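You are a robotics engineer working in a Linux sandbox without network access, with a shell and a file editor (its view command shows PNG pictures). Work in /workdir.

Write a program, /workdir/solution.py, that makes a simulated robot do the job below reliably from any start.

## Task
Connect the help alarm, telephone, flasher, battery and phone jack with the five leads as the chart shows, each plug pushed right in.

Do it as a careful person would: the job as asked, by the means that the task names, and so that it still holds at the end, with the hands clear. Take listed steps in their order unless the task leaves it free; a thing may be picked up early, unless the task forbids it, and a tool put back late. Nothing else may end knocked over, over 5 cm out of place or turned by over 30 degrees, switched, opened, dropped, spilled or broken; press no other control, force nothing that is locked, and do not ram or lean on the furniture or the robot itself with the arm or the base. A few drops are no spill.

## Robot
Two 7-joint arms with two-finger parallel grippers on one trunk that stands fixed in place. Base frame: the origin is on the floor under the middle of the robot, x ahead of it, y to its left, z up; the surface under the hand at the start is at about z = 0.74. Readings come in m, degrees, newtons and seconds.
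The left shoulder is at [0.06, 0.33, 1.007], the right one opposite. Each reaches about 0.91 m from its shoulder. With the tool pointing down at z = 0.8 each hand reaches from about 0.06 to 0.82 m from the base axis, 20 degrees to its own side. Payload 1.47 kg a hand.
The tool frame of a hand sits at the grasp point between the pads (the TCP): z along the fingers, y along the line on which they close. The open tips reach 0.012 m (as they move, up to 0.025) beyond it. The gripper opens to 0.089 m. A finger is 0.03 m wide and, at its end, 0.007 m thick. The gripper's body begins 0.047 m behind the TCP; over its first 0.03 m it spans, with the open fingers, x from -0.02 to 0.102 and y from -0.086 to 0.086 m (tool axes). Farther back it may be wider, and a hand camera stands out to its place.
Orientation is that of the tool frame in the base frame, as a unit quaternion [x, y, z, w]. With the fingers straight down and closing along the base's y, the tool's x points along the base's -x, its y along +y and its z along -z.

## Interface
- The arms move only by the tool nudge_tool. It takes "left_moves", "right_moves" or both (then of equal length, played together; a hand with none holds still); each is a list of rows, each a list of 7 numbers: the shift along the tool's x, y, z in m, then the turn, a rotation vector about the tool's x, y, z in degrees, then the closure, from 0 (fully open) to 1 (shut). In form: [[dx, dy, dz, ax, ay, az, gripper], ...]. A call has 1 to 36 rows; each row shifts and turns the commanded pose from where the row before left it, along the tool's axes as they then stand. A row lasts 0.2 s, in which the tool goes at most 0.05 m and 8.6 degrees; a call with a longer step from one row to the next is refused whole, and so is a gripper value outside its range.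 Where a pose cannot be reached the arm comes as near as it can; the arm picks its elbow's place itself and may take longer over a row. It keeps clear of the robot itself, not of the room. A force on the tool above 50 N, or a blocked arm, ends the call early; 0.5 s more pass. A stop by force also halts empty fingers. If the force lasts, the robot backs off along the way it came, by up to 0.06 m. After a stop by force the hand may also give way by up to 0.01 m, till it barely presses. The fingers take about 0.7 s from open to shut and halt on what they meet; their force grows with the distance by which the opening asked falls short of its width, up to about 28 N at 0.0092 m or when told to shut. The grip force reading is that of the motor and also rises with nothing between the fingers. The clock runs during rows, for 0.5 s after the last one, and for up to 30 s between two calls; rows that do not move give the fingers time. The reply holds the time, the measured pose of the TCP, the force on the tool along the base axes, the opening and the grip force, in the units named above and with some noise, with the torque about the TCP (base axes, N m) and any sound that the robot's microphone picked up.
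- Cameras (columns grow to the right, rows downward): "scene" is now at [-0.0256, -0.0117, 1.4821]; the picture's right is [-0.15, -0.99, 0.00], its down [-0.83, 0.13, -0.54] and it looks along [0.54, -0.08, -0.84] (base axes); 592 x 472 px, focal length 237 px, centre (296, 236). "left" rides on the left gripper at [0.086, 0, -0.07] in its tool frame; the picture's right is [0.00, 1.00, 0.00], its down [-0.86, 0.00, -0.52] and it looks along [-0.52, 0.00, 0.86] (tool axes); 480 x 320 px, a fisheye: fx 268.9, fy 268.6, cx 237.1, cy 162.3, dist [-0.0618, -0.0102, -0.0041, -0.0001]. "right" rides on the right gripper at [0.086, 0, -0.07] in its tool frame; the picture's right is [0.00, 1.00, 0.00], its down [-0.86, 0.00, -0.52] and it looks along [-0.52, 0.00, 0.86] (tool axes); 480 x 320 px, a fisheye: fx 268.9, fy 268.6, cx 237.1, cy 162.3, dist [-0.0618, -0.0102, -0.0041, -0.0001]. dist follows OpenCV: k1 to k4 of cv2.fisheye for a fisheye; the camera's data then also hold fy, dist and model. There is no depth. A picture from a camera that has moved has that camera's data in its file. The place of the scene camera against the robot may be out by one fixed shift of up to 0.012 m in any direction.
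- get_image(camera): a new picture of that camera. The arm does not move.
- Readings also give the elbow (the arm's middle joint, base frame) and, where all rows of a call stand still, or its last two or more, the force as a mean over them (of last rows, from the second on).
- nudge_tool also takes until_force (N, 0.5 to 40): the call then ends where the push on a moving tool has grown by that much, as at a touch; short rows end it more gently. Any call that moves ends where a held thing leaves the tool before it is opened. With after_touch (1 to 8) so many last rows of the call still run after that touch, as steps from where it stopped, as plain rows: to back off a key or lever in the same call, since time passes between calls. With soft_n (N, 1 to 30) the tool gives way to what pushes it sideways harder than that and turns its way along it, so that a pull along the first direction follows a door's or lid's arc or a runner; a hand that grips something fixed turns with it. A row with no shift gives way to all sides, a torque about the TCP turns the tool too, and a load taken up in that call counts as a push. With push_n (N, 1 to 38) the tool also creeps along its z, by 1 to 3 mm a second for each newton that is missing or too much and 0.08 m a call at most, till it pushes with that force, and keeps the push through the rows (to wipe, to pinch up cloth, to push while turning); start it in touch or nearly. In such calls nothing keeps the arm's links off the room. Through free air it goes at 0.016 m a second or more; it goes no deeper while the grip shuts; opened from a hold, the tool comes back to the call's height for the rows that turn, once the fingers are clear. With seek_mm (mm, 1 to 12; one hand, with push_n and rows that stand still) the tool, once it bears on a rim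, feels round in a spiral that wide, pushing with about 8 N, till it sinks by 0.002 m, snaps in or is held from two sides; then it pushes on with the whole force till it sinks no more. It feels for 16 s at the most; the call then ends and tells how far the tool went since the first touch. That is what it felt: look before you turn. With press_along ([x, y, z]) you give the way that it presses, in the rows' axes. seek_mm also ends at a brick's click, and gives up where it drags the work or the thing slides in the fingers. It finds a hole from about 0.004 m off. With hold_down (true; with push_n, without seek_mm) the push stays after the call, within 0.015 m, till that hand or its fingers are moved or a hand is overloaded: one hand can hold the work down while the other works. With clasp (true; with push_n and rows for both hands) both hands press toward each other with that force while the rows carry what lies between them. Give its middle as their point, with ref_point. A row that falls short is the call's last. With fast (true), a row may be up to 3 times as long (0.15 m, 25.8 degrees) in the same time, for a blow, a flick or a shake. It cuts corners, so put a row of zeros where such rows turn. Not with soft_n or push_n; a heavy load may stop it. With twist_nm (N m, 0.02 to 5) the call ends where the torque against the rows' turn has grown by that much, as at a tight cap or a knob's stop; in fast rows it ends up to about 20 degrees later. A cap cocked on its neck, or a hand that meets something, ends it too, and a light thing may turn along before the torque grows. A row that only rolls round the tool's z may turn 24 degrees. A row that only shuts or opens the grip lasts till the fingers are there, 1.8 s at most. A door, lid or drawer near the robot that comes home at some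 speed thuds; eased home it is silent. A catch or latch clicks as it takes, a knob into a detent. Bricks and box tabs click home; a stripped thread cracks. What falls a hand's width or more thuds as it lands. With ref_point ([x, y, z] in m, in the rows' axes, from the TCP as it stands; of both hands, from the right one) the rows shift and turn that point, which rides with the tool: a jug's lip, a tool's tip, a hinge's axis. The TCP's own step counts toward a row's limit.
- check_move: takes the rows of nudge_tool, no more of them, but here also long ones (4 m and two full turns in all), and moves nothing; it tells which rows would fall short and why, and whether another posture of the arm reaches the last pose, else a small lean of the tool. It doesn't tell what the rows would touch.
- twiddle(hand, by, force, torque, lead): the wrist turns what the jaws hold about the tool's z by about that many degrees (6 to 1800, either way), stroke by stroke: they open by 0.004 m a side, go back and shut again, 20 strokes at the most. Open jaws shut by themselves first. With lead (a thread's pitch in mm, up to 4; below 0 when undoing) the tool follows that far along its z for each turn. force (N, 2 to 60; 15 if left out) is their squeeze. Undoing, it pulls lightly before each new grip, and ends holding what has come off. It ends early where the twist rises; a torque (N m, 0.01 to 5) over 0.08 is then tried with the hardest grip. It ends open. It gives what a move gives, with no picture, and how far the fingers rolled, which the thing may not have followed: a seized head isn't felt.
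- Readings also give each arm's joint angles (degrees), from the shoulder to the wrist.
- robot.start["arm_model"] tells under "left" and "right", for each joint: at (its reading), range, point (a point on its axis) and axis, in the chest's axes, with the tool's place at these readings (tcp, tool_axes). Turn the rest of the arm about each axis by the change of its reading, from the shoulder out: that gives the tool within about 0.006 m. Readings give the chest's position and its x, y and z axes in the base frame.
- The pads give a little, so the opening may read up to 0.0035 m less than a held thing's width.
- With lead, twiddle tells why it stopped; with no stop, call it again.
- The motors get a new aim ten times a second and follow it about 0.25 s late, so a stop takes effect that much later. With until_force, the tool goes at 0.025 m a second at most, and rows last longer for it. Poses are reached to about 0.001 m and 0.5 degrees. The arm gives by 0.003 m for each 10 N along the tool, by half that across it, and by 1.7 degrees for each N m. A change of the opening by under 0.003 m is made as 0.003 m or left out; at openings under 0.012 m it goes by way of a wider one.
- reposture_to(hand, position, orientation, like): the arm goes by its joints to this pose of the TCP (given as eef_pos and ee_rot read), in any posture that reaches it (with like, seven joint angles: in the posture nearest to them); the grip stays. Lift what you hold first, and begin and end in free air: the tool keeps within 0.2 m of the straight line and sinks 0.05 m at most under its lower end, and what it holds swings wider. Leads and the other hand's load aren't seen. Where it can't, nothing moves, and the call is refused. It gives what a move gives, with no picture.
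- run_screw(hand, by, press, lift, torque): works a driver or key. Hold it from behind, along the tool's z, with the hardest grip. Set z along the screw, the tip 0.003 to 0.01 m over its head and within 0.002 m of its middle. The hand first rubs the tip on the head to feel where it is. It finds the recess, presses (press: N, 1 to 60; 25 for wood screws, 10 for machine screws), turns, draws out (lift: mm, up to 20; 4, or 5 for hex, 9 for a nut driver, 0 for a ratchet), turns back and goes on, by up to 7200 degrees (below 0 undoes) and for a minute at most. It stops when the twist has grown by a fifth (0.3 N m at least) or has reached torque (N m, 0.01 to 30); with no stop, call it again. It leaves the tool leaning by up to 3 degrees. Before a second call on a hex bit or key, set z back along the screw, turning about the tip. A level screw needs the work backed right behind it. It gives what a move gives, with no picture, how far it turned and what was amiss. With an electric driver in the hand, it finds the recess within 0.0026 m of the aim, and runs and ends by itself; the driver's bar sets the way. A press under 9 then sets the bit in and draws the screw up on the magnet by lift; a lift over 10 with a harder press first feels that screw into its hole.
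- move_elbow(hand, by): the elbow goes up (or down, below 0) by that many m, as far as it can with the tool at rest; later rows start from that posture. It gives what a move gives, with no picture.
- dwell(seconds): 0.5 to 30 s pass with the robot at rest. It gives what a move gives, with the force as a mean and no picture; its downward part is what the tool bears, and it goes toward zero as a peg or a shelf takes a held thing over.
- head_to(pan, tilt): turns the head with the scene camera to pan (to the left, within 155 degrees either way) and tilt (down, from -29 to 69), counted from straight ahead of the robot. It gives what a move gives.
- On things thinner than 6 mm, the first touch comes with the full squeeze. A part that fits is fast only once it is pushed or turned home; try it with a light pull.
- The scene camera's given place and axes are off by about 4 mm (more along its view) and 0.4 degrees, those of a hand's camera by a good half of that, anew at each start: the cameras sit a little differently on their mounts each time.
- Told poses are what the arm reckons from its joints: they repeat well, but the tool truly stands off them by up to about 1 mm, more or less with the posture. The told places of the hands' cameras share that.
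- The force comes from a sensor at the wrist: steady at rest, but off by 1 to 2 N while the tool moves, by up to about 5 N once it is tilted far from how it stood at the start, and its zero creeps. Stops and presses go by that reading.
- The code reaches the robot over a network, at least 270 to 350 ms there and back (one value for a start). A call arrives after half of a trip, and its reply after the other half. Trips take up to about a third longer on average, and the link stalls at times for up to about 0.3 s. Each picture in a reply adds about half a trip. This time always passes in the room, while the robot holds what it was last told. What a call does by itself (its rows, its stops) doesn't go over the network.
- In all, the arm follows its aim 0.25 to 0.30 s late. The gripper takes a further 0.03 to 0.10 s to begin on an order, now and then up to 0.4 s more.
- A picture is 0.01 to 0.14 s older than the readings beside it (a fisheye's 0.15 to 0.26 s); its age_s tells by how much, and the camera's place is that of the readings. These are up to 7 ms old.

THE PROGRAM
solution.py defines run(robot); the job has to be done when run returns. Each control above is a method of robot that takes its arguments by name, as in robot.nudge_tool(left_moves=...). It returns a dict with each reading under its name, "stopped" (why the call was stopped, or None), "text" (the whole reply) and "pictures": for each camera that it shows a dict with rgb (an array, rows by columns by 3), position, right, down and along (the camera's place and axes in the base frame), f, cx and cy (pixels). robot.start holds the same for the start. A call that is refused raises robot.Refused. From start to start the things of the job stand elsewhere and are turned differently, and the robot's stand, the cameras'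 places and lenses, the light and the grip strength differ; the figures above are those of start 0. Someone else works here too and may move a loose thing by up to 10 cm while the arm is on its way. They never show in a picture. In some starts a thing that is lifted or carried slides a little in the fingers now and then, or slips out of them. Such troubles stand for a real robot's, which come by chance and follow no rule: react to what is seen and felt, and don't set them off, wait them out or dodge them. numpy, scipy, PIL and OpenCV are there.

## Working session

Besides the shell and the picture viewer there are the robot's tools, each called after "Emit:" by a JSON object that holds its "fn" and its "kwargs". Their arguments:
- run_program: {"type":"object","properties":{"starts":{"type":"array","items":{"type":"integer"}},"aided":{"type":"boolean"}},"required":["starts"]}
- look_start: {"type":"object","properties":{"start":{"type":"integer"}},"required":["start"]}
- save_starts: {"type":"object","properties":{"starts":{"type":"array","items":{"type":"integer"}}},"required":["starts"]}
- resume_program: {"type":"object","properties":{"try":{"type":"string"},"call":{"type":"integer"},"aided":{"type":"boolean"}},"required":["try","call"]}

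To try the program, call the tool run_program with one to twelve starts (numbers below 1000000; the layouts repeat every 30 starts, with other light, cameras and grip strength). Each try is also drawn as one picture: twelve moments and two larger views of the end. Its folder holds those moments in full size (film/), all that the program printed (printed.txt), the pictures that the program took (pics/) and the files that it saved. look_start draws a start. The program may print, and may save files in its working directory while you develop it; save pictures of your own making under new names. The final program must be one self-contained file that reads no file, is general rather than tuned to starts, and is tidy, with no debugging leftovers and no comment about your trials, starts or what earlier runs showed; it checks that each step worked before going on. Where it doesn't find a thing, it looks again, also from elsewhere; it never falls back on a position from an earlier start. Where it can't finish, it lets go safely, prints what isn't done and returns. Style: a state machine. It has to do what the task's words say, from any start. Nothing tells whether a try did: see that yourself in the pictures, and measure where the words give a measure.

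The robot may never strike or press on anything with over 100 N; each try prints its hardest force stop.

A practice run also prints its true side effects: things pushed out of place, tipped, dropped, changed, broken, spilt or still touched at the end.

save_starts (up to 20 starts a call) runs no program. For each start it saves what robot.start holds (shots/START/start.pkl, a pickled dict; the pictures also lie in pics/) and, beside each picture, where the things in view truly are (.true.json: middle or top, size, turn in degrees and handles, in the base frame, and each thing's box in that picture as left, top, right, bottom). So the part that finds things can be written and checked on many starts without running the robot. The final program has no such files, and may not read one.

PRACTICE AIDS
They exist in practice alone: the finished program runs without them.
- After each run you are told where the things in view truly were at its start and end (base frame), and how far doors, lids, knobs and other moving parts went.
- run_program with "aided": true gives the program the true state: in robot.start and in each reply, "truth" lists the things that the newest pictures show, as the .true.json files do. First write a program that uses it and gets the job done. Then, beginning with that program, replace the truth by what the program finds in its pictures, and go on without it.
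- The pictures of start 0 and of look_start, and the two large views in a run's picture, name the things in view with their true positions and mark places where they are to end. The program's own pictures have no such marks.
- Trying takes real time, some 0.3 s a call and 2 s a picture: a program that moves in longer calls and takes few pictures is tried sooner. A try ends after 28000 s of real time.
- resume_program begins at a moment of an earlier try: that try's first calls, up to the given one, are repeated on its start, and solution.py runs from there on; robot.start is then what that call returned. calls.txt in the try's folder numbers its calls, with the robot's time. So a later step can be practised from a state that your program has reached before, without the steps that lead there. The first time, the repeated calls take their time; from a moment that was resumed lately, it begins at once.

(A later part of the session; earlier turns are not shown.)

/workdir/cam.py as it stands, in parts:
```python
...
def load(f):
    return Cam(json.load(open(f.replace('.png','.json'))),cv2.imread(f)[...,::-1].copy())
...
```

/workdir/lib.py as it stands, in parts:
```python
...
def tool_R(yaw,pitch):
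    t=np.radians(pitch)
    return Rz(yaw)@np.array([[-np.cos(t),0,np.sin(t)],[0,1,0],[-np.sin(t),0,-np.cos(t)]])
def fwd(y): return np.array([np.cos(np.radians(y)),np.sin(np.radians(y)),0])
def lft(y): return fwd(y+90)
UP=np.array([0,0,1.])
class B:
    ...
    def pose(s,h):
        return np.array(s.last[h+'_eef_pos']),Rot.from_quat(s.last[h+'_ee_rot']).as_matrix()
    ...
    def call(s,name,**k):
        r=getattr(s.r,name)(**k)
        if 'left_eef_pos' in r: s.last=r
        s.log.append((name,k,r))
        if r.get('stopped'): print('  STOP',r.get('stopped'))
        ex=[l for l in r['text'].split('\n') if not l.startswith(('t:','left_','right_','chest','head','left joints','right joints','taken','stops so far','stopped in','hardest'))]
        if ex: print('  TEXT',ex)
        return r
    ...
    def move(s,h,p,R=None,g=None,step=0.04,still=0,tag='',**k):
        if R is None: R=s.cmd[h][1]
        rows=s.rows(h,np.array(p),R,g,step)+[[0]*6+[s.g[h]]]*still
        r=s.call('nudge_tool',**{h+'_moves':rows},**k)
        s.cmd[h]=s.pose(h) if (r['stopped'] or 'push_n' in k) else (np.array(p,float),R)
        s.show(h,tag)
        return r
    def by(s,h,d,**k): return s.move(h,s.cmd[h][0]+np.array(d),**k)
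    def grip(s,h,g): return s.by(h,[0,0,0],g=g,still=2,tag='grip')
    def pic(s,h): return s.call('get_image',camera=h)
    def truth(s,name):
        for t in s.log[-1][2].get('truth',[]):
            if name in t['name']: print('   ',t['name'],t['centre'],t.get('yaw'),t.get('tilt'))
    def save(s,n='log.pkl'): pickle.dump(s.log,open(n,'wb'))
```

View /workdir/v/a.png

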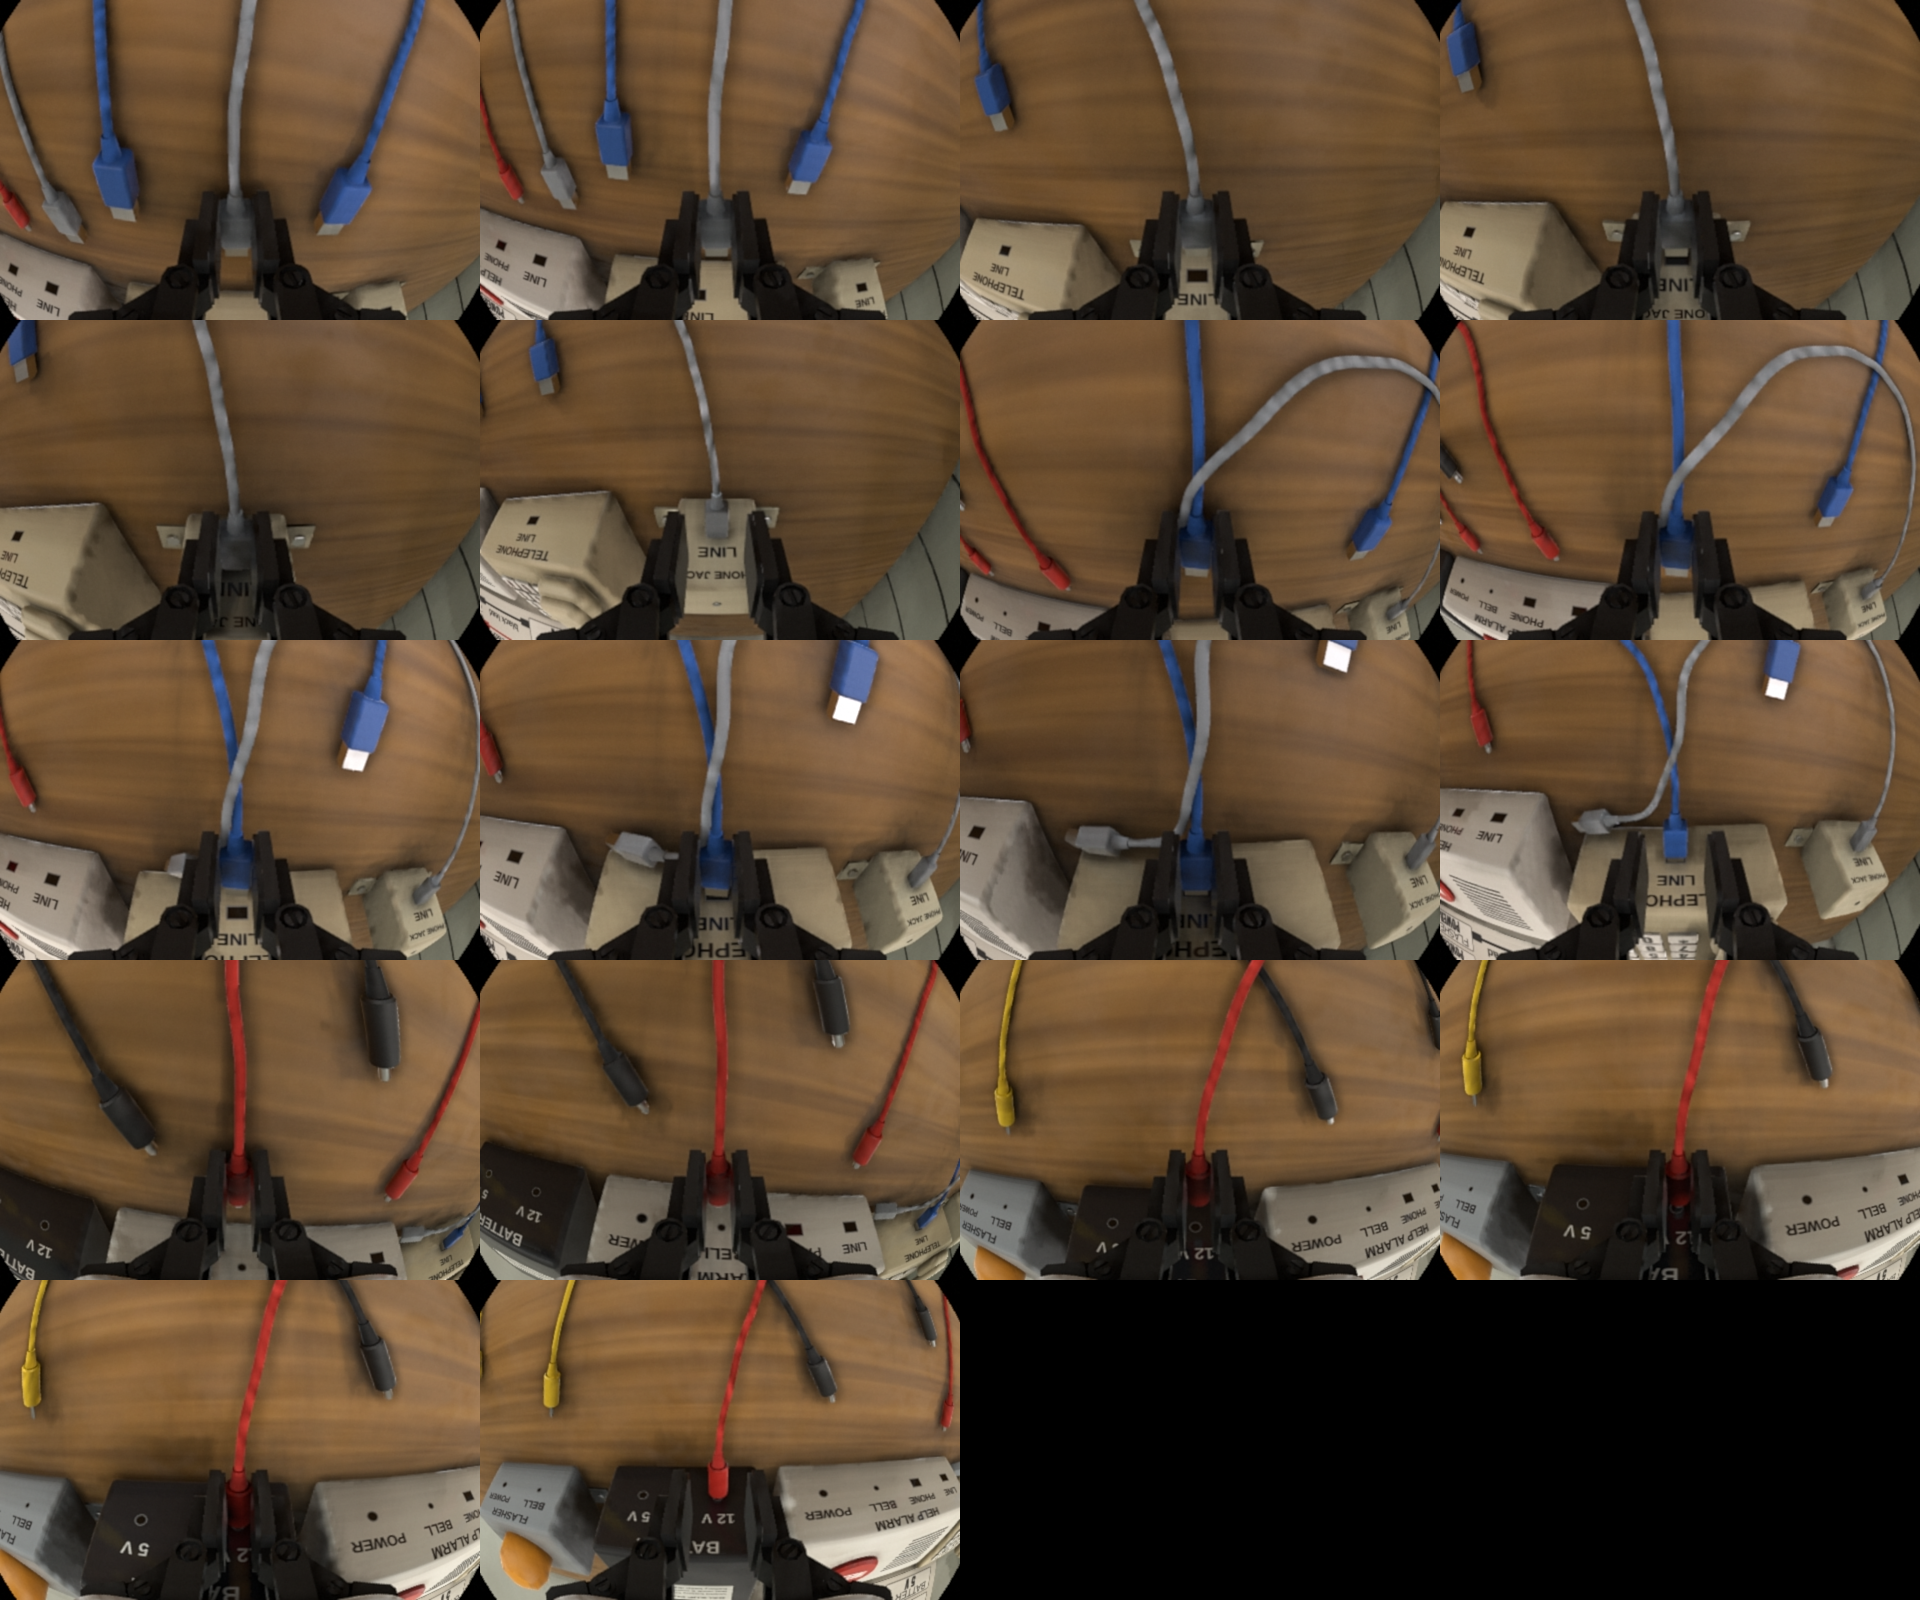

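```bash
cd /workdir; python3 - <<'E'
import json,pickle,collections
S=collections.defaultdict(set)
for i in range(30):
    for c in ['scene','left','right']:
        for t in json.load(open(f'shots/{i}/pics/000_{c}.true.json'))['things']:
            if 'size' in t: S[t['name']].add((tuple(t['size']),t['foot_top_z'][0]))
for k,v in S.items(): print(k,v)
for i in range(0,30,3):
    d=pickle.load(open(f'shots/{i}/start.pkl','rb')); p=d['pictures']['left']; q=d['pictures']['right']
    print(i,d['chest position'],d['left_eef_pos'],d['right_eef_pos'],d['left_ee_rot'],d['left_joint angles'],d['right_joint angles'],p['f'],p['cx'],p['cy'],q['f'],d['pictures']['scene']['f'],d['pictures']['scene']['position'],d['left_width'])
E
cat lib.py > solution.py; cat >> solution.py <<'E'
def job(b,h,c,yaw,front,nose,S,syaw,name,dev,fz=0,dz=0.0293,cycles=(0,)):
    P=7
    z0=0.7677; ff=0.0181
    p=np.array([*c,z0])+fwd(yaw)*(front-0.003-ff)
    b.move(h,p+UP*0.05,tool_R(yaw,P),g=0.65)
    b.move(h,p,step=0.01,still=2,tag='down')
    b.grip(h,1); z0=b.pose(h)[0][2]
    b.by(h,UP*0.03,step=0.01,still=2)
    t=np.array([*S,z0+dz])-fwd(syaw)*(ff+0.003+nose)
    b.move(h,t-fwd(syaw)*0.03,tool_R(syaw,P),step=0.02,still=2); b.pic(h)
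    b.move(h,t-fwd(syaw)*0.003,still=2)
    b.by(h,t-fwd(syaw)*0.003-b.pose(h)[0],still=2); b.pic(h); b.truth(name)
    A=np.array([fwd(syaw),lft(syaw),UP])
    for fz in cycles:
      corr=np.zeros(3)
      for i in range(30):
        rows=b.rows(h,b.cmd[h][0]+fwd(syaw)*0.0012+corr,b.cmd[h][1])+[[0]*6+[1]]*2
        b.cmd[h]=(b.cmd[h][0]+fwd(syaw)*0.0012+corr,b.cmd[h][1])
        r=b.call('nudge_tool',**{h+'_moves':rows})
        d=1e3*A@(np.array(r[h+'_eef_pos'])-t); F=A@np.array(r[h+'_mean force']); e=1e3*A@(b.cmd[h][0]-np.array(r[h+'_eef_pos']))
        print('     d %.1f %.1f %.1f  F %.1f %.1f %.1f  e %.1f %.1f %.1f'%(*d,*F,*e),r[h+'_wrist_torque'])
        want=fz if d[0]>4 else 0
        corr=(lft(syaw)*F[1]*0.00015+UP*(F[2]-want)*0.00018) if abs(F[0])>1 else np.zeros(3)
        if F[0]<-22 or d[0]>nose*1e3+6: break
      b.pic(h); b.truth(name); b.truth(dev)
      if fz!=cycles[-1]:
        b.move(h,b.pose(h)[0],still=2)
        for i in range(16):
            r=b.by(h,-fwd(syaw)*0.002,still=2,tag='out')
            if (np.array(r[h+'_eef_pos'])-t)@fwd(syaw)<2e-3: break
    b.move(h,b.pose(h)[0],still=2)
    b.grip(h,0.7)
    b.by(h,UP*0.04,step=0.01); b.by(h,-fwd(syaw)*0.03,still=2); b.pic(h); b.truth(name)
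def run(robot):
    b=B(robot)
    job(b,'left',(0.466,0.172),15,0.0115,0.013,(0.5445,0.3379),6.5,'grey plug','xx',cycles=(0,8))
    b.move('left',[0.42,0.2,0.95],tool_R(15,10))
    job(b,'right',(0.532,-0.319),-16,0.011,0.014,(0.6195,-0.3500),6.5,'yellow plug','xx',cycles=(0,8))
    job(b,'right',(0.532,-0.074),18,0.013,0.010,(0.5966,-0.1882),6,'red plug','pack',cycles=(0,8))
    b.save()
E
```

```text
grey plug {((0.015, 0.013, 0.049), 0.74)}
blue plug {((0.015, 0.013, 0.049), 0.74)}
yellow plug {((0.013, 0.013, 0.05), 0.74), ((0.013, 0.013, 0.05), 0.738), ((0.013, 0.013, 0.05), 0.739)}
red plug {((0.013, 0.013, 0.046), 0.739), ((0.013, 0.013, 0.046), 0.74)}
black plug {((0.013, 0.013, 0.046), 0.739), ((0.013, 0.013, 0.046), 0.74)}
big button telephone {((0.15, 0.15, 0.109), 0.74)}
backup power pack {((0.12, 0.16, 0.087), 0.74)}
help alarm unit {((0.22, 0.13, 0.089), 0.74)}
0 [-0.0, -0.0, 1.0071] [0.3849, 0.0762, 1.0801] [0.3462, -0.1821, 1.1192] [0.0, 1.0, 0.0, 0.0] [36.6, -12.9, 1.3, 112.0, 0.2, 80.9, -142.2] [62.8, -32.9, -24.2, 118.6, -12.9, 92.0, -138.3] 268.9 237.1 162.3 268.9 237.2 [-0.0256 -0.0117  1.4821] 0.0888
3 [0.0001, -0.0, 1.007] [0.4171, 0.2008, 1.0717] [0.4427, -0.1343, 1.0204] [0.0, 1.0, 0.0, 0.0] [31.1, -19.5, -9.3, 119.1, -3.1, 80.2, -157.1] [55.6, -10.4, -26.4, 118.1, -4.8, 71.3, -148.8] 268.9 237.1 162.3 268.9 247.0 [-0.0241  0.0066  1.4831] 0.0888
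6 [-0.0, -0.0, 1.007] [0.446, 0.2648, 1.0201] [0.4353, -0.1576, 1.0201] [0.0, 1.0, 0.0, 0.0] [53.2, -21.8, -37.6, 125.0, -13.7, 73.1, -158.2] [66.3, -16.0, -37.2, 121.2, -10.1, 72.0, -146.6] 268.9 237.1 162.3 268.9 288.2 [-0.0265 -0.0101  1.4809] 0.0889
9 [-0.0002, -0.0001, 1.007] [0.4029, 0.2288, 1.0491] [0.3701, -0.1288, 1.082] [0.0, 1.0, 0.0, -0.001] [69.7, -33.7, -40.8, 125.5, -21.5, 82.0, -142.7] [56.7, -22.4, -19.0, 118.8, -7.2, 82.6, -139.9] 268.9 237.1 162.3 268.9 232.7 [-0.0189  0.0062  1.4891] 0.0889
12 [-0.0, 0.0001, 1.007] [0.4373, 0.1508, 1.0483] [0.3553, -0.165, 1.0929] [-0.001, 1.0, 0.0, -0.001] [49.2, -12.9, -21.3, 116.1, -4.8, 76.0, -150.3] [61.2, -30.0, -23.5, 121.5, -11.5, 86.5, -138.7] 268.9 237.1 162.3 268.9 234.3 [-0.0197  0.003   1.4879] 0.0887
15 [0.0001, 0.0, 1.0071] [0.3753, 0.1115, 1.0939] [0.4075, -0.2203, 1.0425] [0.0, 1.0, 0.0, 0.0] [51.5, -18.8, -13.7, 114.5, -4.4, 83.8, -141.1] [64.7, -29.6, -37.5, 125.8, -17.9, 79.0, -145.5] 268.9 237.1 162.3 268.9 292.1 [-0.0268 -0.0118  1.4809] 0.0887
18 [-0.0001, 0.0001, 1.007] [0.3837, 0.2588, 1.1221] [0.3859, -0.0683, 1.114] [-0.001, 1.0, -0.001, 0.0] [78.3, -42.7, -40.7, 115.4, -26.5, 98.5, -138.1] [36.0, -11.1, 2.4, 104.6, 0.4, 86.4, -141.6] 268.9 237.1 162.3 268.9 241.9 [-0.0253  0.0074  1.482 ] 0.0888
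21 [0.0, -0.0, 1.0068] [0.3659, 0.1393, 1.1167] [0.4266, -0.1792, 1.0607] [0.0, 1.0, 0.0, 0.0] [44.4, -22.3, -9.6, 114.0, -3.7, 88.1, -144.4] [65.7, -20.6, -36.3, 117.8, -12.2, 79.4, -146.5] 268.9 237.1 162.3 268.9 242.1 [-0.021   0.0083  1.4867] 0.0887
24 [-0.0, -0.0001, 1.0069] [0.4388, 0.1472, 1.0502] [0.3478, -0.1804, 1.1136] [0.0, 1.0, 0.001, 0.0] [48.8, -12.2, -20.6, 115.3, -4.5, 76.3, -150.4] [60.8, -32.4, -23.1, 119.5, -12.1, 90.7, -139.1] 268.9 237.1 162.3 268.9 299.8 [-0.0232 -0.005   1.484 ] 0.0888
27 [-0.0, -0.0001, 1.0071] [0.4914, 0.436, 1.0752] [0.4625, 0.0214, 1.0871] [0.0, 1.0, 0.0, 0.0] [-44.1, -7.7, 28.0, 106.6, 3.6, 80.3, 163.1] [32.0, 11.8, 10.7, 82.9, -2.2, 85.5, -137.4] 268.9 237.1 162.3 268.9 300.9 [-0.0333  0.0214  1.477 ] 0.0888
```

Emit:
{"fn": "run_program", "kwargs": {"starts": [0], "aided": true}}

```text
start 0: the program ran to its end; ended at 279 s after 198 calls; force stops 0; side effects: none; picture: runs/007_start0/film.png
truly, at the start (base frame, m): grey lead middle [0.36, 0.093, 0.744]; grey plug middle [0.466, 0.172, 0.746], turned -75.0 degrees; grey plug middle [0.491, 0.075, 0.746], turned -75.0 degrees; blue lead middle [0.322, 0.147, 0.743]; blue plug middle [0.436, 0.214, 0.746], turned -82.0 degrees; blue plug middle [0.45, 0.115, 0.746], turned -82.0 degrees; yellow lead middle [0.4, -0.333, 0.743]; yellow plug middle [0.532, -0.319, 0.746], turned -106.0 degrees; yellow plug middle [0.504, -0.415, 0.746], turned -106.0 degrees; red lead middle [0.404, -0.056, 0.743]; red plug middle [0.508, 0.024, 0.746], turned -76.0 degrees; red plug middle [0.532, -0.074, 0.746], turned -72.0 degrees; black lead middle [0.379, -0.169, 0.744]; black plug middle [0.438, -0.053, 0.746], turned -52.0 degrees; black plug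 middle [0.506, -0.131, 0.746], turned -51.0 degrees; big button telephone middle [0.634, 0.197, 0.795], turned -78.0 degrees
truly, at the end (base frame, m): grey lead middle [0.404, 0.221, 0.753]; grey plug middle [0.534, 0.336, 0.776], turned -84.0 degrees; grey plug middle [0.492, 0.078, 0.747], turned -112.0 degrees; blue lead middle [0.322, 0.147, 0.743]; blue plug middle [0.436, 0.214, 0.746], turned -82.0 degrees; blue plug middle [0.45, 0.115, 0.746], turned -83.0 degrees; yellow lead middle [0.446, -0.352, 0.75]; yellow plug middle [0.608, -0.352, 0.776], turned -83.0 degrees; yellow plug middle [0.506, -0.418, 0.747], turned -95.0 degrees; red lead middle [0.438, -0.113, 0.749]; red plug middle [0.511, 0.025, 0.747], turned -58.0 degrees; red plug middle [0.582, -0.191, 0.776], turned -84.0 degrees; black lead middle [0.383, -0.175, 0.744]; black plug middle [0.439, -0.056, 0.747], turned -41.0 degrees; black plug middle [0.505, -0.131, 0.746], turned -51.0 degrees; backup power pack middle [0.678, -0.208, 0.784], turned -83.0 degrees
 [0.5698, -0.192, 0.7971] F [13.71, 3.14, -6.83] T [-0.05, -0.05, 0.02] w 0.0127 28.1 t 242.3
  TEXT ['heard: pop']
172 out cmd [ 0.5616 -0.1924  0.7974] got [0.5619, -0.193, 0.7969] F [-0.04, 0.16, 0.18] T [-0.01, 0.01, -0.01] w 0.0127 27.4 t 243.7
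     d -3.1 -1.0 -0.3  F -0.0 0.2 0.0  e 0.1 0.6 0.8 [0.0, -0.02, 0.0]
     d -1.6 -0.4 -0.1  F 0.2 0.1 0.1  e -0.1 -0.1 0.6 [0.01, 0.07, 0.0]
     d -0.9 -1.0 0.1  F -1.4 -0.6 1.3  e 0.3 0.5 0.4 [-0.02, 0.07, -0.02]
     d -0.5 -1.1 0.2  F -2.5 -0.0 0.9  e 1.1 0.5 0.5 [-0.03, 0.03, -0.01]
     d 0.2 -1.0 0.4  F -4.5 -0.8 1.7  e 1.6 0.4 0.5 [-0.05, 0.08, -0.03]
     d 1.1 -0.9 0.3  F -6.4 -1.0 2.5  e 1.9 0.2 0.9 [-0.02, 0.05, -0.03]
     d 1.2 -0.9 0.4  F -6.9 -1.0 1.5  e 3.0 0.0 1.2 [-0.06, 0.1, -0.04]
     d 1.6 -0.9 0.5  F -8.3 -0.8 2.1  e 3.8 -0.1 1.4 [-0.05, 0.15, -0.04]
     d 2.5 -1.1 0.4  F -9.1 -0.7 2.3  e 4.1 -0.0 1.9 [-0.03, 0.13, -0.03]
     d 2.6 -1.1 0.5  F -10.0 -0.6 1.3  e 5.2 -0.1 2.2 [-0.04, 0.19, -0.03]
     d 2.9 -1.1 0.6  F -11.9 -0.5 1.9  e 6.1 -0.3 2.3 [-0.1, 0.21, -0.03]
     d 3.4 -0.9 0.9  F -14.0 -0.5 2.9  e 6.9 -0.5 2.4 [-0.05, 0.26, -0.02]
     d 3.8 -0.9 1.0  F -15.0 -0.1 2.1  e 7.7 -0.5 2.8 [-0.07, 0.27, -0.02]
     d 4.0 -1.0 1.1  F -17.0 -0.1 2.8  e 8.7 -0.5 3.1 [-0.06, 0.31, -0.02]
     d 4.5 -0.8 1.2  F -19.4 -1.3 4.1  e 9.4 -0.7 3.5 [-0.08, 0.33, -0.05]
  TEXT ['heard: snap']
     d 8.1 -0.9 0.8  F -15.9 -0.7 2.2  e 7.0 -0.8 3.2 [-0.06, 0.27, -0.02]
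     d 8.6 -0.9 0.7  F -16.2 -0.6 4.2  e 7.6 -0.9 2.2 [-0.09, 0.21, 0.0]
     d 8.9 -1.0 0.2  F -19.0 -0.8 6.5  e 8.6 -0.9 2.0 [-0.06, 0.25, 0.02]
     d 9.0 -1.0 0.1  F -21.7 -0.9 8.0  e 9.7 -1.0 1.9 [-0.07, 0.28, 0.06]
     d 9.4 -1.0 -0.1  F -24.3 -2.0 8.8  e 10.5 -1.1 2.1 [-0.09, 0.4, 0.07]
    red plug [0.511, 0.025, 0.747] -58.0 90
    red plug [0.582, -0.191, 0.776] -84.0 90
    backup power pack [0.678, -0.208, 0.784] -83.0 0
194  cmd [ 0.5751 -0.1915  0.7968] got [0.5746, -0.1916, 0.7966] F [-3.51, -0.58, 1.06] T [-0.02, 0.15, 0.04] w 0.0127 27.8 t 273.6
195 grip cmd [ 0.5751 -0.1915  0.7968] got [0.5753, -0.1916, 0.7964] F [-0.46, -0.04, 0.28] T [0.01, 0.02, 0.0] w 0.0267 0.0 t 275.2
196  cmd [ 0.5751 -0.1915  0.8368] got [0.5748, -0.192, 0.8365] F [0.0, 0.2, 0.1] T [-0.03, 0.0, 0.0] w 0.0267 0.1 t 277.0
197  cmd [ 0.5453 -0.1946  0.8368] got [0.5452, -0.1952, 0.8358] F [-0.28, 0.16, 0.33] T [-0.05, 0.02, -0.01] w 0.0267 0.0 t 278.4
    red plug [0.511, 0.025, 0.747] -58.0 90
    red plug [0.582, -0.191, 0.776] -84.0 92
```

```bash
cd /workdir; D=$(ls -d runs/* | tail -1); grep -v " cmd " $D/printed.txt | sed 's/\[[-0-9., ]*\]$//' | sed 's/^ *//' | cut -c1-70 | head -165 | pr -3 -t -w 200 -l 200
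```

```text
grey plug [0.518, 0.335, 0.776] -83.0 90			   yellow plug [0.504, -0.417, 0.746] -98.0 90			      red plug [0.571, -0.191, 0.777] -84.0 90
grey plug [0.492, 0.078, 0.747] -110.0 87			   d -1.2 -0.1 0.0  F 0.1 0.0 -0.2  e -0.1 0.6 -0.2		      d -1.7 0.5 0.7  F -0.0 0.2 0.1  e -0.4 -0.2 0.4
d -2.0 0.4 0.4	F -0.1 0.0 0.2	e 0.3 0.3 0.0			   d -0.2 0.8 -0.1  F 0.1 0.1 -0.1  e 0.0 -0.3 -0.1		      d -0.8 -0.2 0.4  F -0.8 -0.6 -0.5	 e -0.1 0.5 0.7
d -0.4 0.0 0.5	F -0.1 -0.3 0.1	 e -0.1 0.7 -0.1		   d 1.0 0.4 0.0  F -0.2 -0.1 -0.4  e -0.0 0.2 -0.2		      d 0.0 -0.1 0.4  F -2.5 -1.5 0.3  e 0.3 0.4 0.7
d 0.7 0.9 0.5  F -0.3 -0.1 0.1	e 0.0 -0.2 -0.1			   d 1.8 0.1 -0.2  F -1.0 0.4 0.0  e 0.4 0.5 0.0		      d 0.4 -0.2 0.2  F -4.1 -0.6 1.0  e 1.1 0.3 1.0
d 1.9 0.6 0.2  F -0.2 -0.3 -0.4	 e 0.1 0.1 0.2			   d 2.7 -0.0 -0.4  F -2.4 -0.4 0.7  e 0.7 0.6 0.2		      d 1.1 -0.3 0.1  F -4.7 -0.9 0.5  e 1.6 0.3 1.2
d 2.5 0.4 0.2  F -1.0 -0.1 0.2	e 0.6 0.3 0.2			   d 4.2 0.2 -0.3  F -2.6 -0.6 0.9  e 0.4 0.3 0.2		      d 1.3 -0.2 0.2  F -6.5 -1.6 0.7  e 2.6 0.1 1.2
d 4.2 0.3 0.2  F -2.9 -0.5 1.3	e 0.1 0.4 0.2			   d 5.5 0.1 -0.2  F -2.5 0.2 0.0  e 0.3 0.3 0.3		      d 1.7 -0.4 0.4  F -7.9 -1.6 1.2  e 3.4 0.1 1.2
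d 4.7 0.3 0.3  F -3.9 -0.6 0.3	e 0.8 0.3 0.3			   d 5.6 0.1 0.0  F -2.4 0.6 -1.2  e 1.4 0.3 0.1		      d 2.7 -0.4 0.5  F -9.0 -1.4 1.8  e 3.6 -0.1 1.3
d 4.7 0.3 0.3  F -4.1 -0.6 0.3	e 2.0 0.2 0.4			   d 7.0 0.1 0.0  F -5.0 0.1 0.7  e 1.2 0.5 -0.1		      d 2.9 -0.5 0.5  F -10.8 -1.5 2.6	e 4.6 -0.3 1.6
d 6.3 0.2 0.5  F -3.8 -0.3 0.1	e 1.6 0.2 0.2			   d 7.4 0.1 0.0  F -6.0 -0.1 1.0  e 2.0 0.5 0.0		      d 3.1 -0.5 0.6  F -11.8 -1.2 1.6	e 5.6 -0.5 2.0
d 7.2 0.4 0.1  F -5.4 -0.5 0.6	e 2.0 0.0 0.6			   d 8.0 0.2 -0.2  F -7.7 0.3 1.7  e 2.6 0.4 0.4		      d 3.6 -0.4 0.6  F -13.6 -1.0 2.1	e 6.3 -0.7 2.2
d 7.6 0.3 0.2  F -6.7 -0.4 1.2	e 2.8 0.0 0.7			   d 8.9 0.2 0.2  F -8.7 0.6 1.0  e 3.0 0.4 0.3			      d 4.0 -0.5 0.7  F -15.7 -1.0 3.1	e 7.1 -0.9 2.5
d 8.1 0.1 0.4  F -8.5 -0.2 1.8	e 3.4 0.1 0.7			   d 9.0 0.1 0.2  F -9.5 0.7 1.3  e 4.0 0.6 0.5			      d 4.2 -0.6 0.8  F -16.9 -0.7 2.5	e 8.1 -0.9 3.0
d 9.0 0.2 0.4  F -9.9 0.0 2.6  e 3.8 -0.0 1.0			   d 11.1 0.2 0.0  F -7.6 -0.3 0.6  e 3.1 0.6 0.9		      d 4.6 -0.6 0.8  F -18.6 -0.7 3.4	e 8.9 -1.0 3.4
d 9.1 0.3 0.5  F -9.9 0.0 1.4  e 4.8 -0.1 1.4			   TEXT ['heard: snap']						      d 4.8 -0.4 0.9  F -20.0 -0.6 2.8	e 9.9 -1.4 4.0
d 9.6 0.1 0.8  F -10.9 0.4 1.8	e 5.6 0.1 1.3			   d 11.9 0.0 0.2  F -7.9 0.3 0.8  e 3.6 0.7 0.8		      TEXT ['heard: snap']
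TEXT ['heard: snap']						   d 13.0 0.0 0.1  F -9.1 0.2 1.3  e 3.7 0.8 1.0		      d 8.9 -0.3 0.7  F -15.6 0.3 -0.0	e 7.0 -1.5 4.7
d 12.2 0.2 0.6	F -9.7 -0.5 0.9	 e 4.1 0.1 1.8			   d 13.1 0.1 0.2  F -12.1 -0.1 1.2  e 4.7 0.7 1.2		      d 9.3 -0.2 0.6  F -15.9 -0.5 0.5	e 7.9 -1.5 4.8
d 12.2 0.2 0.6	F -10.0 0.0 1.2	 e 5.3 0.0 2.0			   d 13.1 0.1 0.2  F -14.5 0.2 2.2  e 5.9 0.7 1.4		      d 9.4 -0.2 0.7  F -17.9 -0.3 -0.3	 e 9.0 -1.6 4.7
d 13.7 0.3 0.4	F -9.6 -0.6 -0.3  e 5.0 -0.1 2.4		   d 13.2 0.1 0.2  F -16.7 0.5 3.3  e 7.0 0.8 1.8		      d 9.3 -0.4 0.6  F -20.9 -0.5 2.3	e 10.2 -1.5 4.8
d 13.7 0.3 0.4	F -11.1 0.3 0.2	 e 6.2 -0.2 2.4			   d 13.4 0.2 0.2  F -17.8 -0.1 2.6  e 8.0 0.8 2.4		      d 9.5 -0.4 0.6  F -21.5 -0.0 1.2	e 11.2 -1.5 5.2
d 13.7 0.4 0.4	F -13.7 -0.5 1.5  e 7.4 -0.2 2.4		   d 13.5 0.1 0.2  F -19.5 0.3 3.6  e 9.1 0.8 2.9		      d 9.8 -0.5 0.5  F -23.4 0.0 2.0  e 12.1 -1.5 5.5
d 13.8 0.4 0.4	F -17.9 0.4 3.7	 e 8.5 -0.3 2.7			   d 13.7 0.2 0.3  F -20.7 0.6 2.9  e 10.1 0.7 3.4		      red plug [0.51, 0.025, 0.747] -60.0 90
d 13.8 0.4 0.5	F -20.0 0.8 4.8	 e 9.7 -0.2 3.2			   d 13.8 0.3 0.3  F -23.1 1.0 3.8  e 11.2 0.7 3.9		      red plug [0.583, -0.19, 0.776] -84.0 90
d 13.9 0.5 0.5	F -21.6 -0.2 4.1  e 10.8 -0.2 4.1		   yellow plug [0.608, -0.351, 0.776] -84.0 90			      backup power pack [0.679, -0.208, 0.784] -84.0 0
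d 13.9 0.5 0.6	F -22.4 0.0 3.1	 e 12.0 -0.2 4.7		   yellow plug [0.505, -0.418, 0.747] -95.0 90			      TEXT ['heard: pop']
grey plug [0.534, 0.336, 0.776] -84.0 89			   TEXT ['heard: pop']						      d -3.1 -1.0 -0.3	F -0.0 0.2 0.0	e 0.1 0.6 0.8
grey plug [0.492, 0.078, 0.747] -111.0 87			   d 0.3 -0.2 0.0  F -2.1 -0.2 1.2  e 0.7 0.5 0.3		      d -1.6 -0.4 -0.1	F 0.2 0.1 0.1  e -0.1 -0.1 0.6
TEXT ['heard: pop']						   d 2.3 0.0 0.9  F -1.3 -0.1 0.3  e -0.1 0.3 -0.4		      d -0.9 -1.0 0.1  F -1.4 -0.6 1.3	e 0.3 0.5 0.4
d 0.7 0.8 0.0  F -0.0 -0.3 0.2	e 0.5 -0.3 0.6			   d 2.8 -0.0 1.0  F -1.8 0.4 0.6  e 0.6 0.3 -0.4		      d -0.5 -1.1 0.2  F -2.5 -0.0 0.9	e 1.1 0.5 0.5
d 2.1 0.1 0.1  F 0.1 -0.5 0.3  e 0.2 0.4 0.5			   d 4.0 0.1 1.0  F -2.6 0.9 0.6  e 0.6 0.2 -0.3		      d 0.2 -1.0 0.4  F -4.5 -0.8 1.7  e 1.6 0.4 0.5
d 2.7 0.1 0.2  F -0.6 -0.3 -1.4	 e 0.8 0.4 0.4			   d 6.0 0.1 0.8  F -2.1 0.5 1.8  e -0.2 0.4 -1.5		      d 1.1 -0.9 0.3  F -6.4 -1.0 2.5  e 1.9 0.2 0.9
d 4.0 0.4 0.2  F -2.4 -0.6 -1.6	 e 0.8 0.1 0.4			   d 6.2 0.1 0.6  F -3.6 0.7 5.0  e 0.8 0.5 -2.4		      d 1.2 -0.9 0.4  F -6.9 -1.0 1.5  e 3.0 0.0 1.2
d 4.8 0.1 0.1  F -3.7 0.2 0.3  e 1.1 0.3 0.2			   d 7.1 0.1 0.1  F -5.9 -0.0 6.9  e 1.1 0.6 -2.4		      d 1.6 -0.9 0.5  F -8.3 -0.8 2.1  e 3.8 -0.1 1.4
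d 6.7 0.2 0.2  F -4.0 -0.7 1.2	e 0.4 0.2 -1.3			   d 7.6 0.1 0.1  F -6.5 -0.1 6.3  e 1.8 0.5 -2.6		      d 2.5 -1.1 0.4  F -9.1 -0.7 2.3  e 4.1 -0.0 1.9
d 7.2 0.1 0.2  F -6.1 0.3 3.9  e 1.1 0.2 -2.5			   d 9.0 0.2 -0.4  F -8.4 0.1 7.4  e 1.6 0.4 -2.4		      d 2.6 -1.1 0.5  F -10.0 -0.6 1.3	e 5.2 -0.1 2.2
d 8.2 0.2 0.0  F -8.4 1.0 6.7  e 1.4 0.1 -3.0			   d 9.4 0.2 -0.3  F -9.7 0.2 7.2  e 2.4 0.4 -2.6		      d 2.9 -1.1 0.6  F -11.9 -0.5 1.9	e 6.1 -0.3 2.3
d 8.6 0.3 -0.2	F -9.4 -0.2 7.1	 e 2.2 0.2 -3.1			   d 10.9 0.1 -0.4  F -8.0 0.2 7.5  e 2.1 0.5 -2.7		      d 3.4 -0.9 0.9  F -14.0 -0.5 2.9	e 6.9 -0.5 2.4
d 10.6 0.1 -0.2	 F -9.4 -0.1 7.1  e 1.4 0.4 -3.2		   TEXT ['heard: snap']						      d 3.8 -0.9 1.0  F -15.0 -0.1 2.1	e 7.7 -0.5 2.8
TEXT ['heard: snap']						   d 11.9 0.1 -0.4  F -7.9 0.0 6.6  e 2.3 0.5 -2.7		      d 4.0 -1.0 1.1  F -17.0 -0.1 2.8	e 8.7 -0.5 3.1
d 12.0 0.4 -0.1	 F -10.0 -0.1 7.2  e 1.1 0.1 -3.5		   d 13.3 0.2 -0.6  F -8.3 -0.1 8.0  e 2.1 0.5 -2.8		      d 4.5 -0.8 1.2  F -19.4 -1.3 4.1	e 9.4 -0.7 3.5
d 12.1 0.4 -0.1	 F -11.2 -0.2 9.2  e 2.2 0.1 -3.6		   d 13.3 0.2 -0.6  F -11.0 0.0 9.5  e 3.3 0.5 -2.8		      TEXT ['heard: snap']
d 13.4 -0.1 0.0	 F -10.2 0.0 7.4  e 2.2 0.5 -3.5		   d 13.4 0.2 -0.6  F -13.0 0.4 10.5  e 4.4 0.5 -2.5		      d 8.1 -0.9 0.8  F -15.9 -0.7 2.2	e 7.0 -0.8 3.2
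d 13.5 -0.1 0.0	 F -12.8 0.1 8.7  e 3.3 0.5 -3.6		   d 13.5 0.2 -0.6  F -14.7 -0.2 9.9  e 5.5 0.5 -2.1		      d 8.6 -0.9 0.7  F -16.2 -0.6 4.2	e 7.6 -0.9 2.2
d 13.6 -0.1 0.1	 F -14.9 0.6 9.8  e 4.4 0.6 -3.6		   d 13.6 0.2 -0.6  F -17.1 0.2 10.9  e 6.6 0.5 -1.7		      d 8.9 -1.0 0.2  F -19.0 -0.8 6.5	e 8.6 -0.9 2.0
d 13.6 0.0 0.1	F -17.6 0.2 10.9  e 5.6 0.6 -3.3		   d 13.8 0.2 -0.5  F -20.5 0.9 11.1  e 7.6 0.5 -1.3		      d 9.0 -1.0 0.1  F -21.7 -0.9 8.0	e 9.7 -1.0 1.9
d 13.8 0.0 0.0	F -21.1 0.6 12.8  e 6.6 0.6 -2.7		   d 14.0 0.2 -0.5  F -22.8 0.3 12.3  e 8.6 0.7 -0.7		      d 9.4 -1.0 -0.1  F -24.3 -2.0 8.8	 e 10.5 -1.1 2.1
d 13.9 -0.0 0.0	 F -22.1 1.0 12.0  e 7.7 0.7 -1.8		   yellow plug [0.608, -0.351, 0.776] -84.0 90			      red plug [0.511, 0.025, 0.747] -58.0 90
grey plug [0.534, 0.336, 0.776] -84.0 90			   yellow plug [0.506, -0.418, 0.747] -95.0 90			      red plug [0.582, -0.191, 0.776] -84.0 90
grey plug [0.492, 0.078, 0.747] -112.0 87			   yellow plug [0.608, -0.352, 0.776] -83.0 91			      backup power pack [0.678, -0.208, 0.784] -83.0 0
grey plug [0.534, 0.336, 0.776] -84.0 90			   yellow plug [0.506, -0.418, 0.747] -95.0 90			      red plug [0.511, 0.025, 0.747] -58.0 90
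grey plug [0.492, 0.078, 0.747] -112.0 87			   red plug [0.51, 0.025, 0.747] -61.0 90			      red plug [0.582, -0.191, 0.776] -84.0 92
yellow plug [0.593, -0.353, 0.776] -83.0 90
```

```bash
cd /workdir; cat lib.py > solution.py; cat >> solution.py <<'E'
def job(b,h,c,yaw,front,nose,S,syaw,name,dev,dz=0.029,cycles=(0,),P=7,gap=0.003):
    z0=0.7677 if P==7 else 0.7661; ff=0.0181 if P==7 else 0.015
    p=np.array([*c,z0])+fwd(yaw)*(front-gap-ff)
    b.move(h,p+UP*0.05,tool_R(yaw,P),g=0.65)
    b.move(h,p,step=0.01,still=2,tag='down')
    b.grip(h,1); z0=b.pose(h)[0][2]
    b.by(h,UP*0.03,step=0.01,still=2)
    t=np.array([*S,z0+dz])-fwd(syaw)*(ff+gap+nose)
    b.move(h,t-fwd(syaw)*0.03,tool_R(syaw,P),step=0.02,still=2); b.pic(h)
    b.move(h,t-fwd(syaw)*0.003,still=2)
    b.by(h,t-fwd(syaw)*0.003-b.pose(h)[0],still=2); b.pic(h); b.truth(name)
    A=np.array([fwd(syaw),lft(syaw),UP])
    for ratio in cycles:
      corr=np.zeros(3)
      for i in range(32):
        rows=b.rows(h,b.cmd[h][0]+fwd(syaw)*0.001+corr,b.cmd[h][1])+[[0]*6+[1]]*2
        b.cmd[h]=(b.cmd[h][0]+fwd(syaw)*0.001+corr,b.cmd[h][1])
        r=b.call('nudge_tool',**{h+'_moves':rows})
        d=1e3*A@(np.array(r[h+'_eef_pos'])-t); F=A@np.array(r[h+'_mean force']); e=1e3*A@(b.cmd[h][0]-np.array(r[h+'_eef_pos']))
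        print('     d %.1f %.1f %.1f  F %.1f %.1f %.1f  e %.1f %.1f %.1f'%(*d,*F,*e))
        want=max(0,(-F[0]-1)*ratio) if -F[0]>3 else 0
        corr=(lft(syaw)*F[1]*0.00015+UP*np.clip((F[2]-want)*0.00025,-0.0015,0.001)) if abs(F[0])>1 else np.zeros(3)
        if F[0]<-27 or d[0]>nose*1e3+8: break
      b.pic(h); b.truth(name); b.truth(dev)
    b.move(h,b.pose(h)[0],still=2)
    b.grip(h,0.7)
    b.by(h,UP*0.04,step=0.01); b.by(h,-fwd(syaw)*0.03,still=2); b.pic(h); b.truth(name)
def run(robot):
    b=B(robot)
    b.move('left',[0.42,0.2,0.95],tool_R(15,10))
    job(b,'right',(0.532,-0.074),18,0.013,0.010,(0.5873,-0.1070),7,'red plug','alarm',cycles=(1.0,))
    b.move('right',[0.42,-0.2,0.95],tool_R(-10,10))
    job(b,'left',(0.450,0.115),8,0.0115,0.013,(0.5620,0.1818),12,'blue plug','tele',cycles=(0.9,))
    b.save()
E
python3 - <<'E'
import numpy as np
def f(y): return np.array([np.cos(np.radians(y)),np.sin(np.radians(y))])
print(np.array([0.642,-0.022])-0.065*f(7)-0.078*f(97), np.array([0.645,-0.03])-0.065*f(8)-0.078*f(98),np.array([0.679,-0.208])-0.08*f(6)+0.028*f(96))
E
```

```text
[ 0.58699031 -0.10734011] [ 0.59148808 -0.11628716] [ 0.59651145 -0.18851566]
```

```bash
cd /workdir; sed -i 's/(0.5873,-0.1070)/(0.5865,-0.1067)/' solution.py
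```

```text
(no output)
```

Emit:
{"fn": "run_program", "kwargs": {"starts": [0], "aided": true}}

```text
start 0: the program ran to its end; ended at 122 s after 85 calls; force stops 0; side effects: none; picture: runs/008_start0/film.png
truly, at the start (base frame, m): grey lead middle [0.36, 0.093, 0.744]; grey plug middle [0.466, 0.172, 0.746], turned -75.0 degrees; grey plug middle [0.491, 0.075, 0.746], turned -75.0 degrees; blue lead middle [0.322, 0.147, 0.743]; blue plug middle [0.436, 0.214, 0.746], turned -82.0 degrees; blue plug middle [0.45, 0.115, 0.746], turned -82.0 degrees; yellow lead middle [0.4, -0.333, 0.743]; yellow plug middle [0.532, -0.319, 0.746], turned -106.0 degrees; yellow plug middle [0.504, -0.415, 0.746], turned -106.0 degrees; red lead middle [0.404, -0.056, 0.743]; red plug middle [0.508, 0.024, 0.746], turned -76.0 degrees; red plug middle [0.532, -0.074, 0.746], turned -72.0 degrees; black lead middle [0.379, -0.169, 0.744]; black plug middle [0.438, -0.053, 0.746], turned -52.0 degrees; black plug middle [0.506, -0.131, 0.746], turned -51.0 degrees; big button telephone middle [0.634, 0.197, 0.795], turned -78.0 degrees
truly, at the end (base frame, m): grey lead middle [0.36, 0.092, 0.744]; grey plug middle [0.466, 0.172, 0.746], turned -75.0 degrees; grey plug middle [0.491, 0.075, 0.746], turned -75.0 degrees; blue lead middle [0.384, 0.16, 0.749]; blue plug middle [0.437, 0.215, 0.746], turned -89.0 degrees; blue plug middle [0.549, 0.179, 0.775], turned -78.0 degrees; yellow lead middle [0.4, -0.333, 0.743]; yellow plug middle [0.532, -0.319, 0.746], turned -106.0 degrees; yellow plug middle [0.504, -0.415, 0.746], turned -106.0 degrees; red lead middle [0.424, -0.07, 0.742]; red plug middle [0.508, 0.024, 0.747], turned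 -76.0 degrees; red plug middle [0.57, -0.109, 0.748], turned -85.0 degrees; black lead middle [0.379, -0.17, 0.744]; black plug middle [0.438, -0.054, 0.747], turned -49.0 degrees; black plug middle [0.506, -0.131, 0.747], turned -51.0 degrees; big button telephone middle [0.634, 0.197, 0.795], turned -78.0 degrees
741 0.7971] got [0.5251, 0.1741, 0.7964] F [0.42, -0.37, 0.23] T [0.06, 0.03, 0.01] w 0.0149 27.5 t 74.7
51  cmd [0.5263 0.1741 0.7978] got [0.526, 0.1738, 0.7974] F [0.16, -0.24, 0.29] T [0.05, 0.04, 0.01] w 0.0149 28.3 t 76.1
    blue plug [0.436, 0.215, 0.746] -87.0 90
    blue plug [0.536, 0.175, 0.776] -78.0 90
     d -1.6 0.0 0.2  F -0.0 -0.2 0.5  e 0.2 -0.2 0.5
     d -0.5 -0.1 0.0  F -0.3 -0.4 0.3  e 0.1 -0.0 0.7
     d 0.4 0.2 0.1  F -1.0 0.6 0.6  e 0.2 -0.3 0.6
     d 0.7 0.2 0.1  F -2.0 1.4 0.8  e 0.9 -0.4 0.6
     d 2.1 0.1 0.3  F -2.8 0.2 -1.0  e 0.5 0.0 0.6
     d 2.8 0.3 0.2  F -4.0 1.6 0.7  e 0.8 -0.2 0.5
     d 3.7 0.2 0.2  F -4.1 0.5 0.6  e 0.9 0.1 -0.0
     d 5.0 0.5 0.0  F -4.4 0.8 2.1  e 0.6 -0.1 -0.4
     d 5.3 0.4 0.2  F -5.5 1.0 2.9  e 1.3 0.1 -0.8
     d 5.5 0.5 0.3  F -6.4 1.1 3.4  e 2.1 0.2 -1.2
     d 6.4 0.3 0.1  F -8.1 2.1 5.9  e 2.2 0.6 -1.4
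     d 6.9 0.4 0.1  F -9.2 1.5 6.1  e 2.7 0.8 -1.5
     d 6.9 0.4 0.1  F -9.9 1.6 6.5  e 3.7 1.0 -1.8
     d 8.5 0.4 0.3  F -9.9 0.8 6.2  e 3.1 1.2 -2.4
     d 8.6 0.3 0.2  F -11.2 2.0 8.5  e 4.0 1.4 -2.8
  TEXT ['heard: snap']
     d 10.6 0.4 0.0  F -9.6 1.4 7.3  e 3.0 1.6 -2.8
     d 10.8 0.5 0.1  F -11.4 1.3 8.2  e 3.8 1.8 -3.0
     d 11.7 0.5 0.1  F -11.9 1.7 8.7  e 3.9 2.0 -3.3
     d 11.8 0.4 0.1  F -14.7 1.5 11.2  e 4.8 2.2 -3.6
     d 11.8 0.4 0.1  F -16.7 2.3 12.2  e 5.8 2.5 -3.9
     d 11.8 0.4 0.1  F -17.0 1.2 12.1  e 6.8 2.8 -4.3
     d 11.9 0.3 0.0  F -19.7 2.4 14.8  e 7.7 3.1 -4.8
     d 12.0 0.3 -0.1  F -21.9 2.2 15.6  e 8.6 3.5 -5.2
     d 12.2 0.3 -0.4  F -24.4 2.3 17.9  e 9.4 3.9 -5.7
     d 12.6 0.1 -0.8  F -25.5 2.5 19.0  e 10.0 4.4 -6.1
     d 13.1 0.1 -1.1  F -27.0 2.4 20.2  e 10.5 4.8 -6.6
     d 13.3 0.2 -1.5  F -27.5 1.2 20.1  e 11.3 5.0 -7.0
    blue plug [0.437, 0.215, 0.746] -89.0 90
    blue plug [0.549, 0.179, 0.775] -78.0 92
    big button telephone [0.634, 0.197, 0.795] -78.0 0
81  cmd [0.5416 0.1777 0.7956] got [0.5414, 0.1775, 0.7953] F [-0.91, 0.11, -0.08] T [-0.07, 0.36, 0.06] w 0.0151 28.1 t 116.2
82 grip cmd [0.5416 0.1777 0.7956] got [0.5416, 0.1775, 0.7955] F [-0.12, -0.1, 0.07] T [0.02, -0.03, 0.0] w 0.0267 0.1 t 117.8
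83  cmd [0.5416 0.1777 0.8356] got [0.5418, 0.1774, 0.8352] F [0.1, -0.1, 0.4] T [0.01, 0.04, 0.0] w 0.0267 0.1 t 119.7
84  cmd [0.5123 0.1715 0.8356] got [0.5129, 0.1712, 0.8353] F [-0.31, -0.24, 0.25] T [0.04, 0.03, 0.01] w 0.0267 0.0 t 121.1
    blue plug [0.437, 0.215, 0.746] -89.0 90
    blue plug [0.549, 0.179, 0.775] -78.0 92
```

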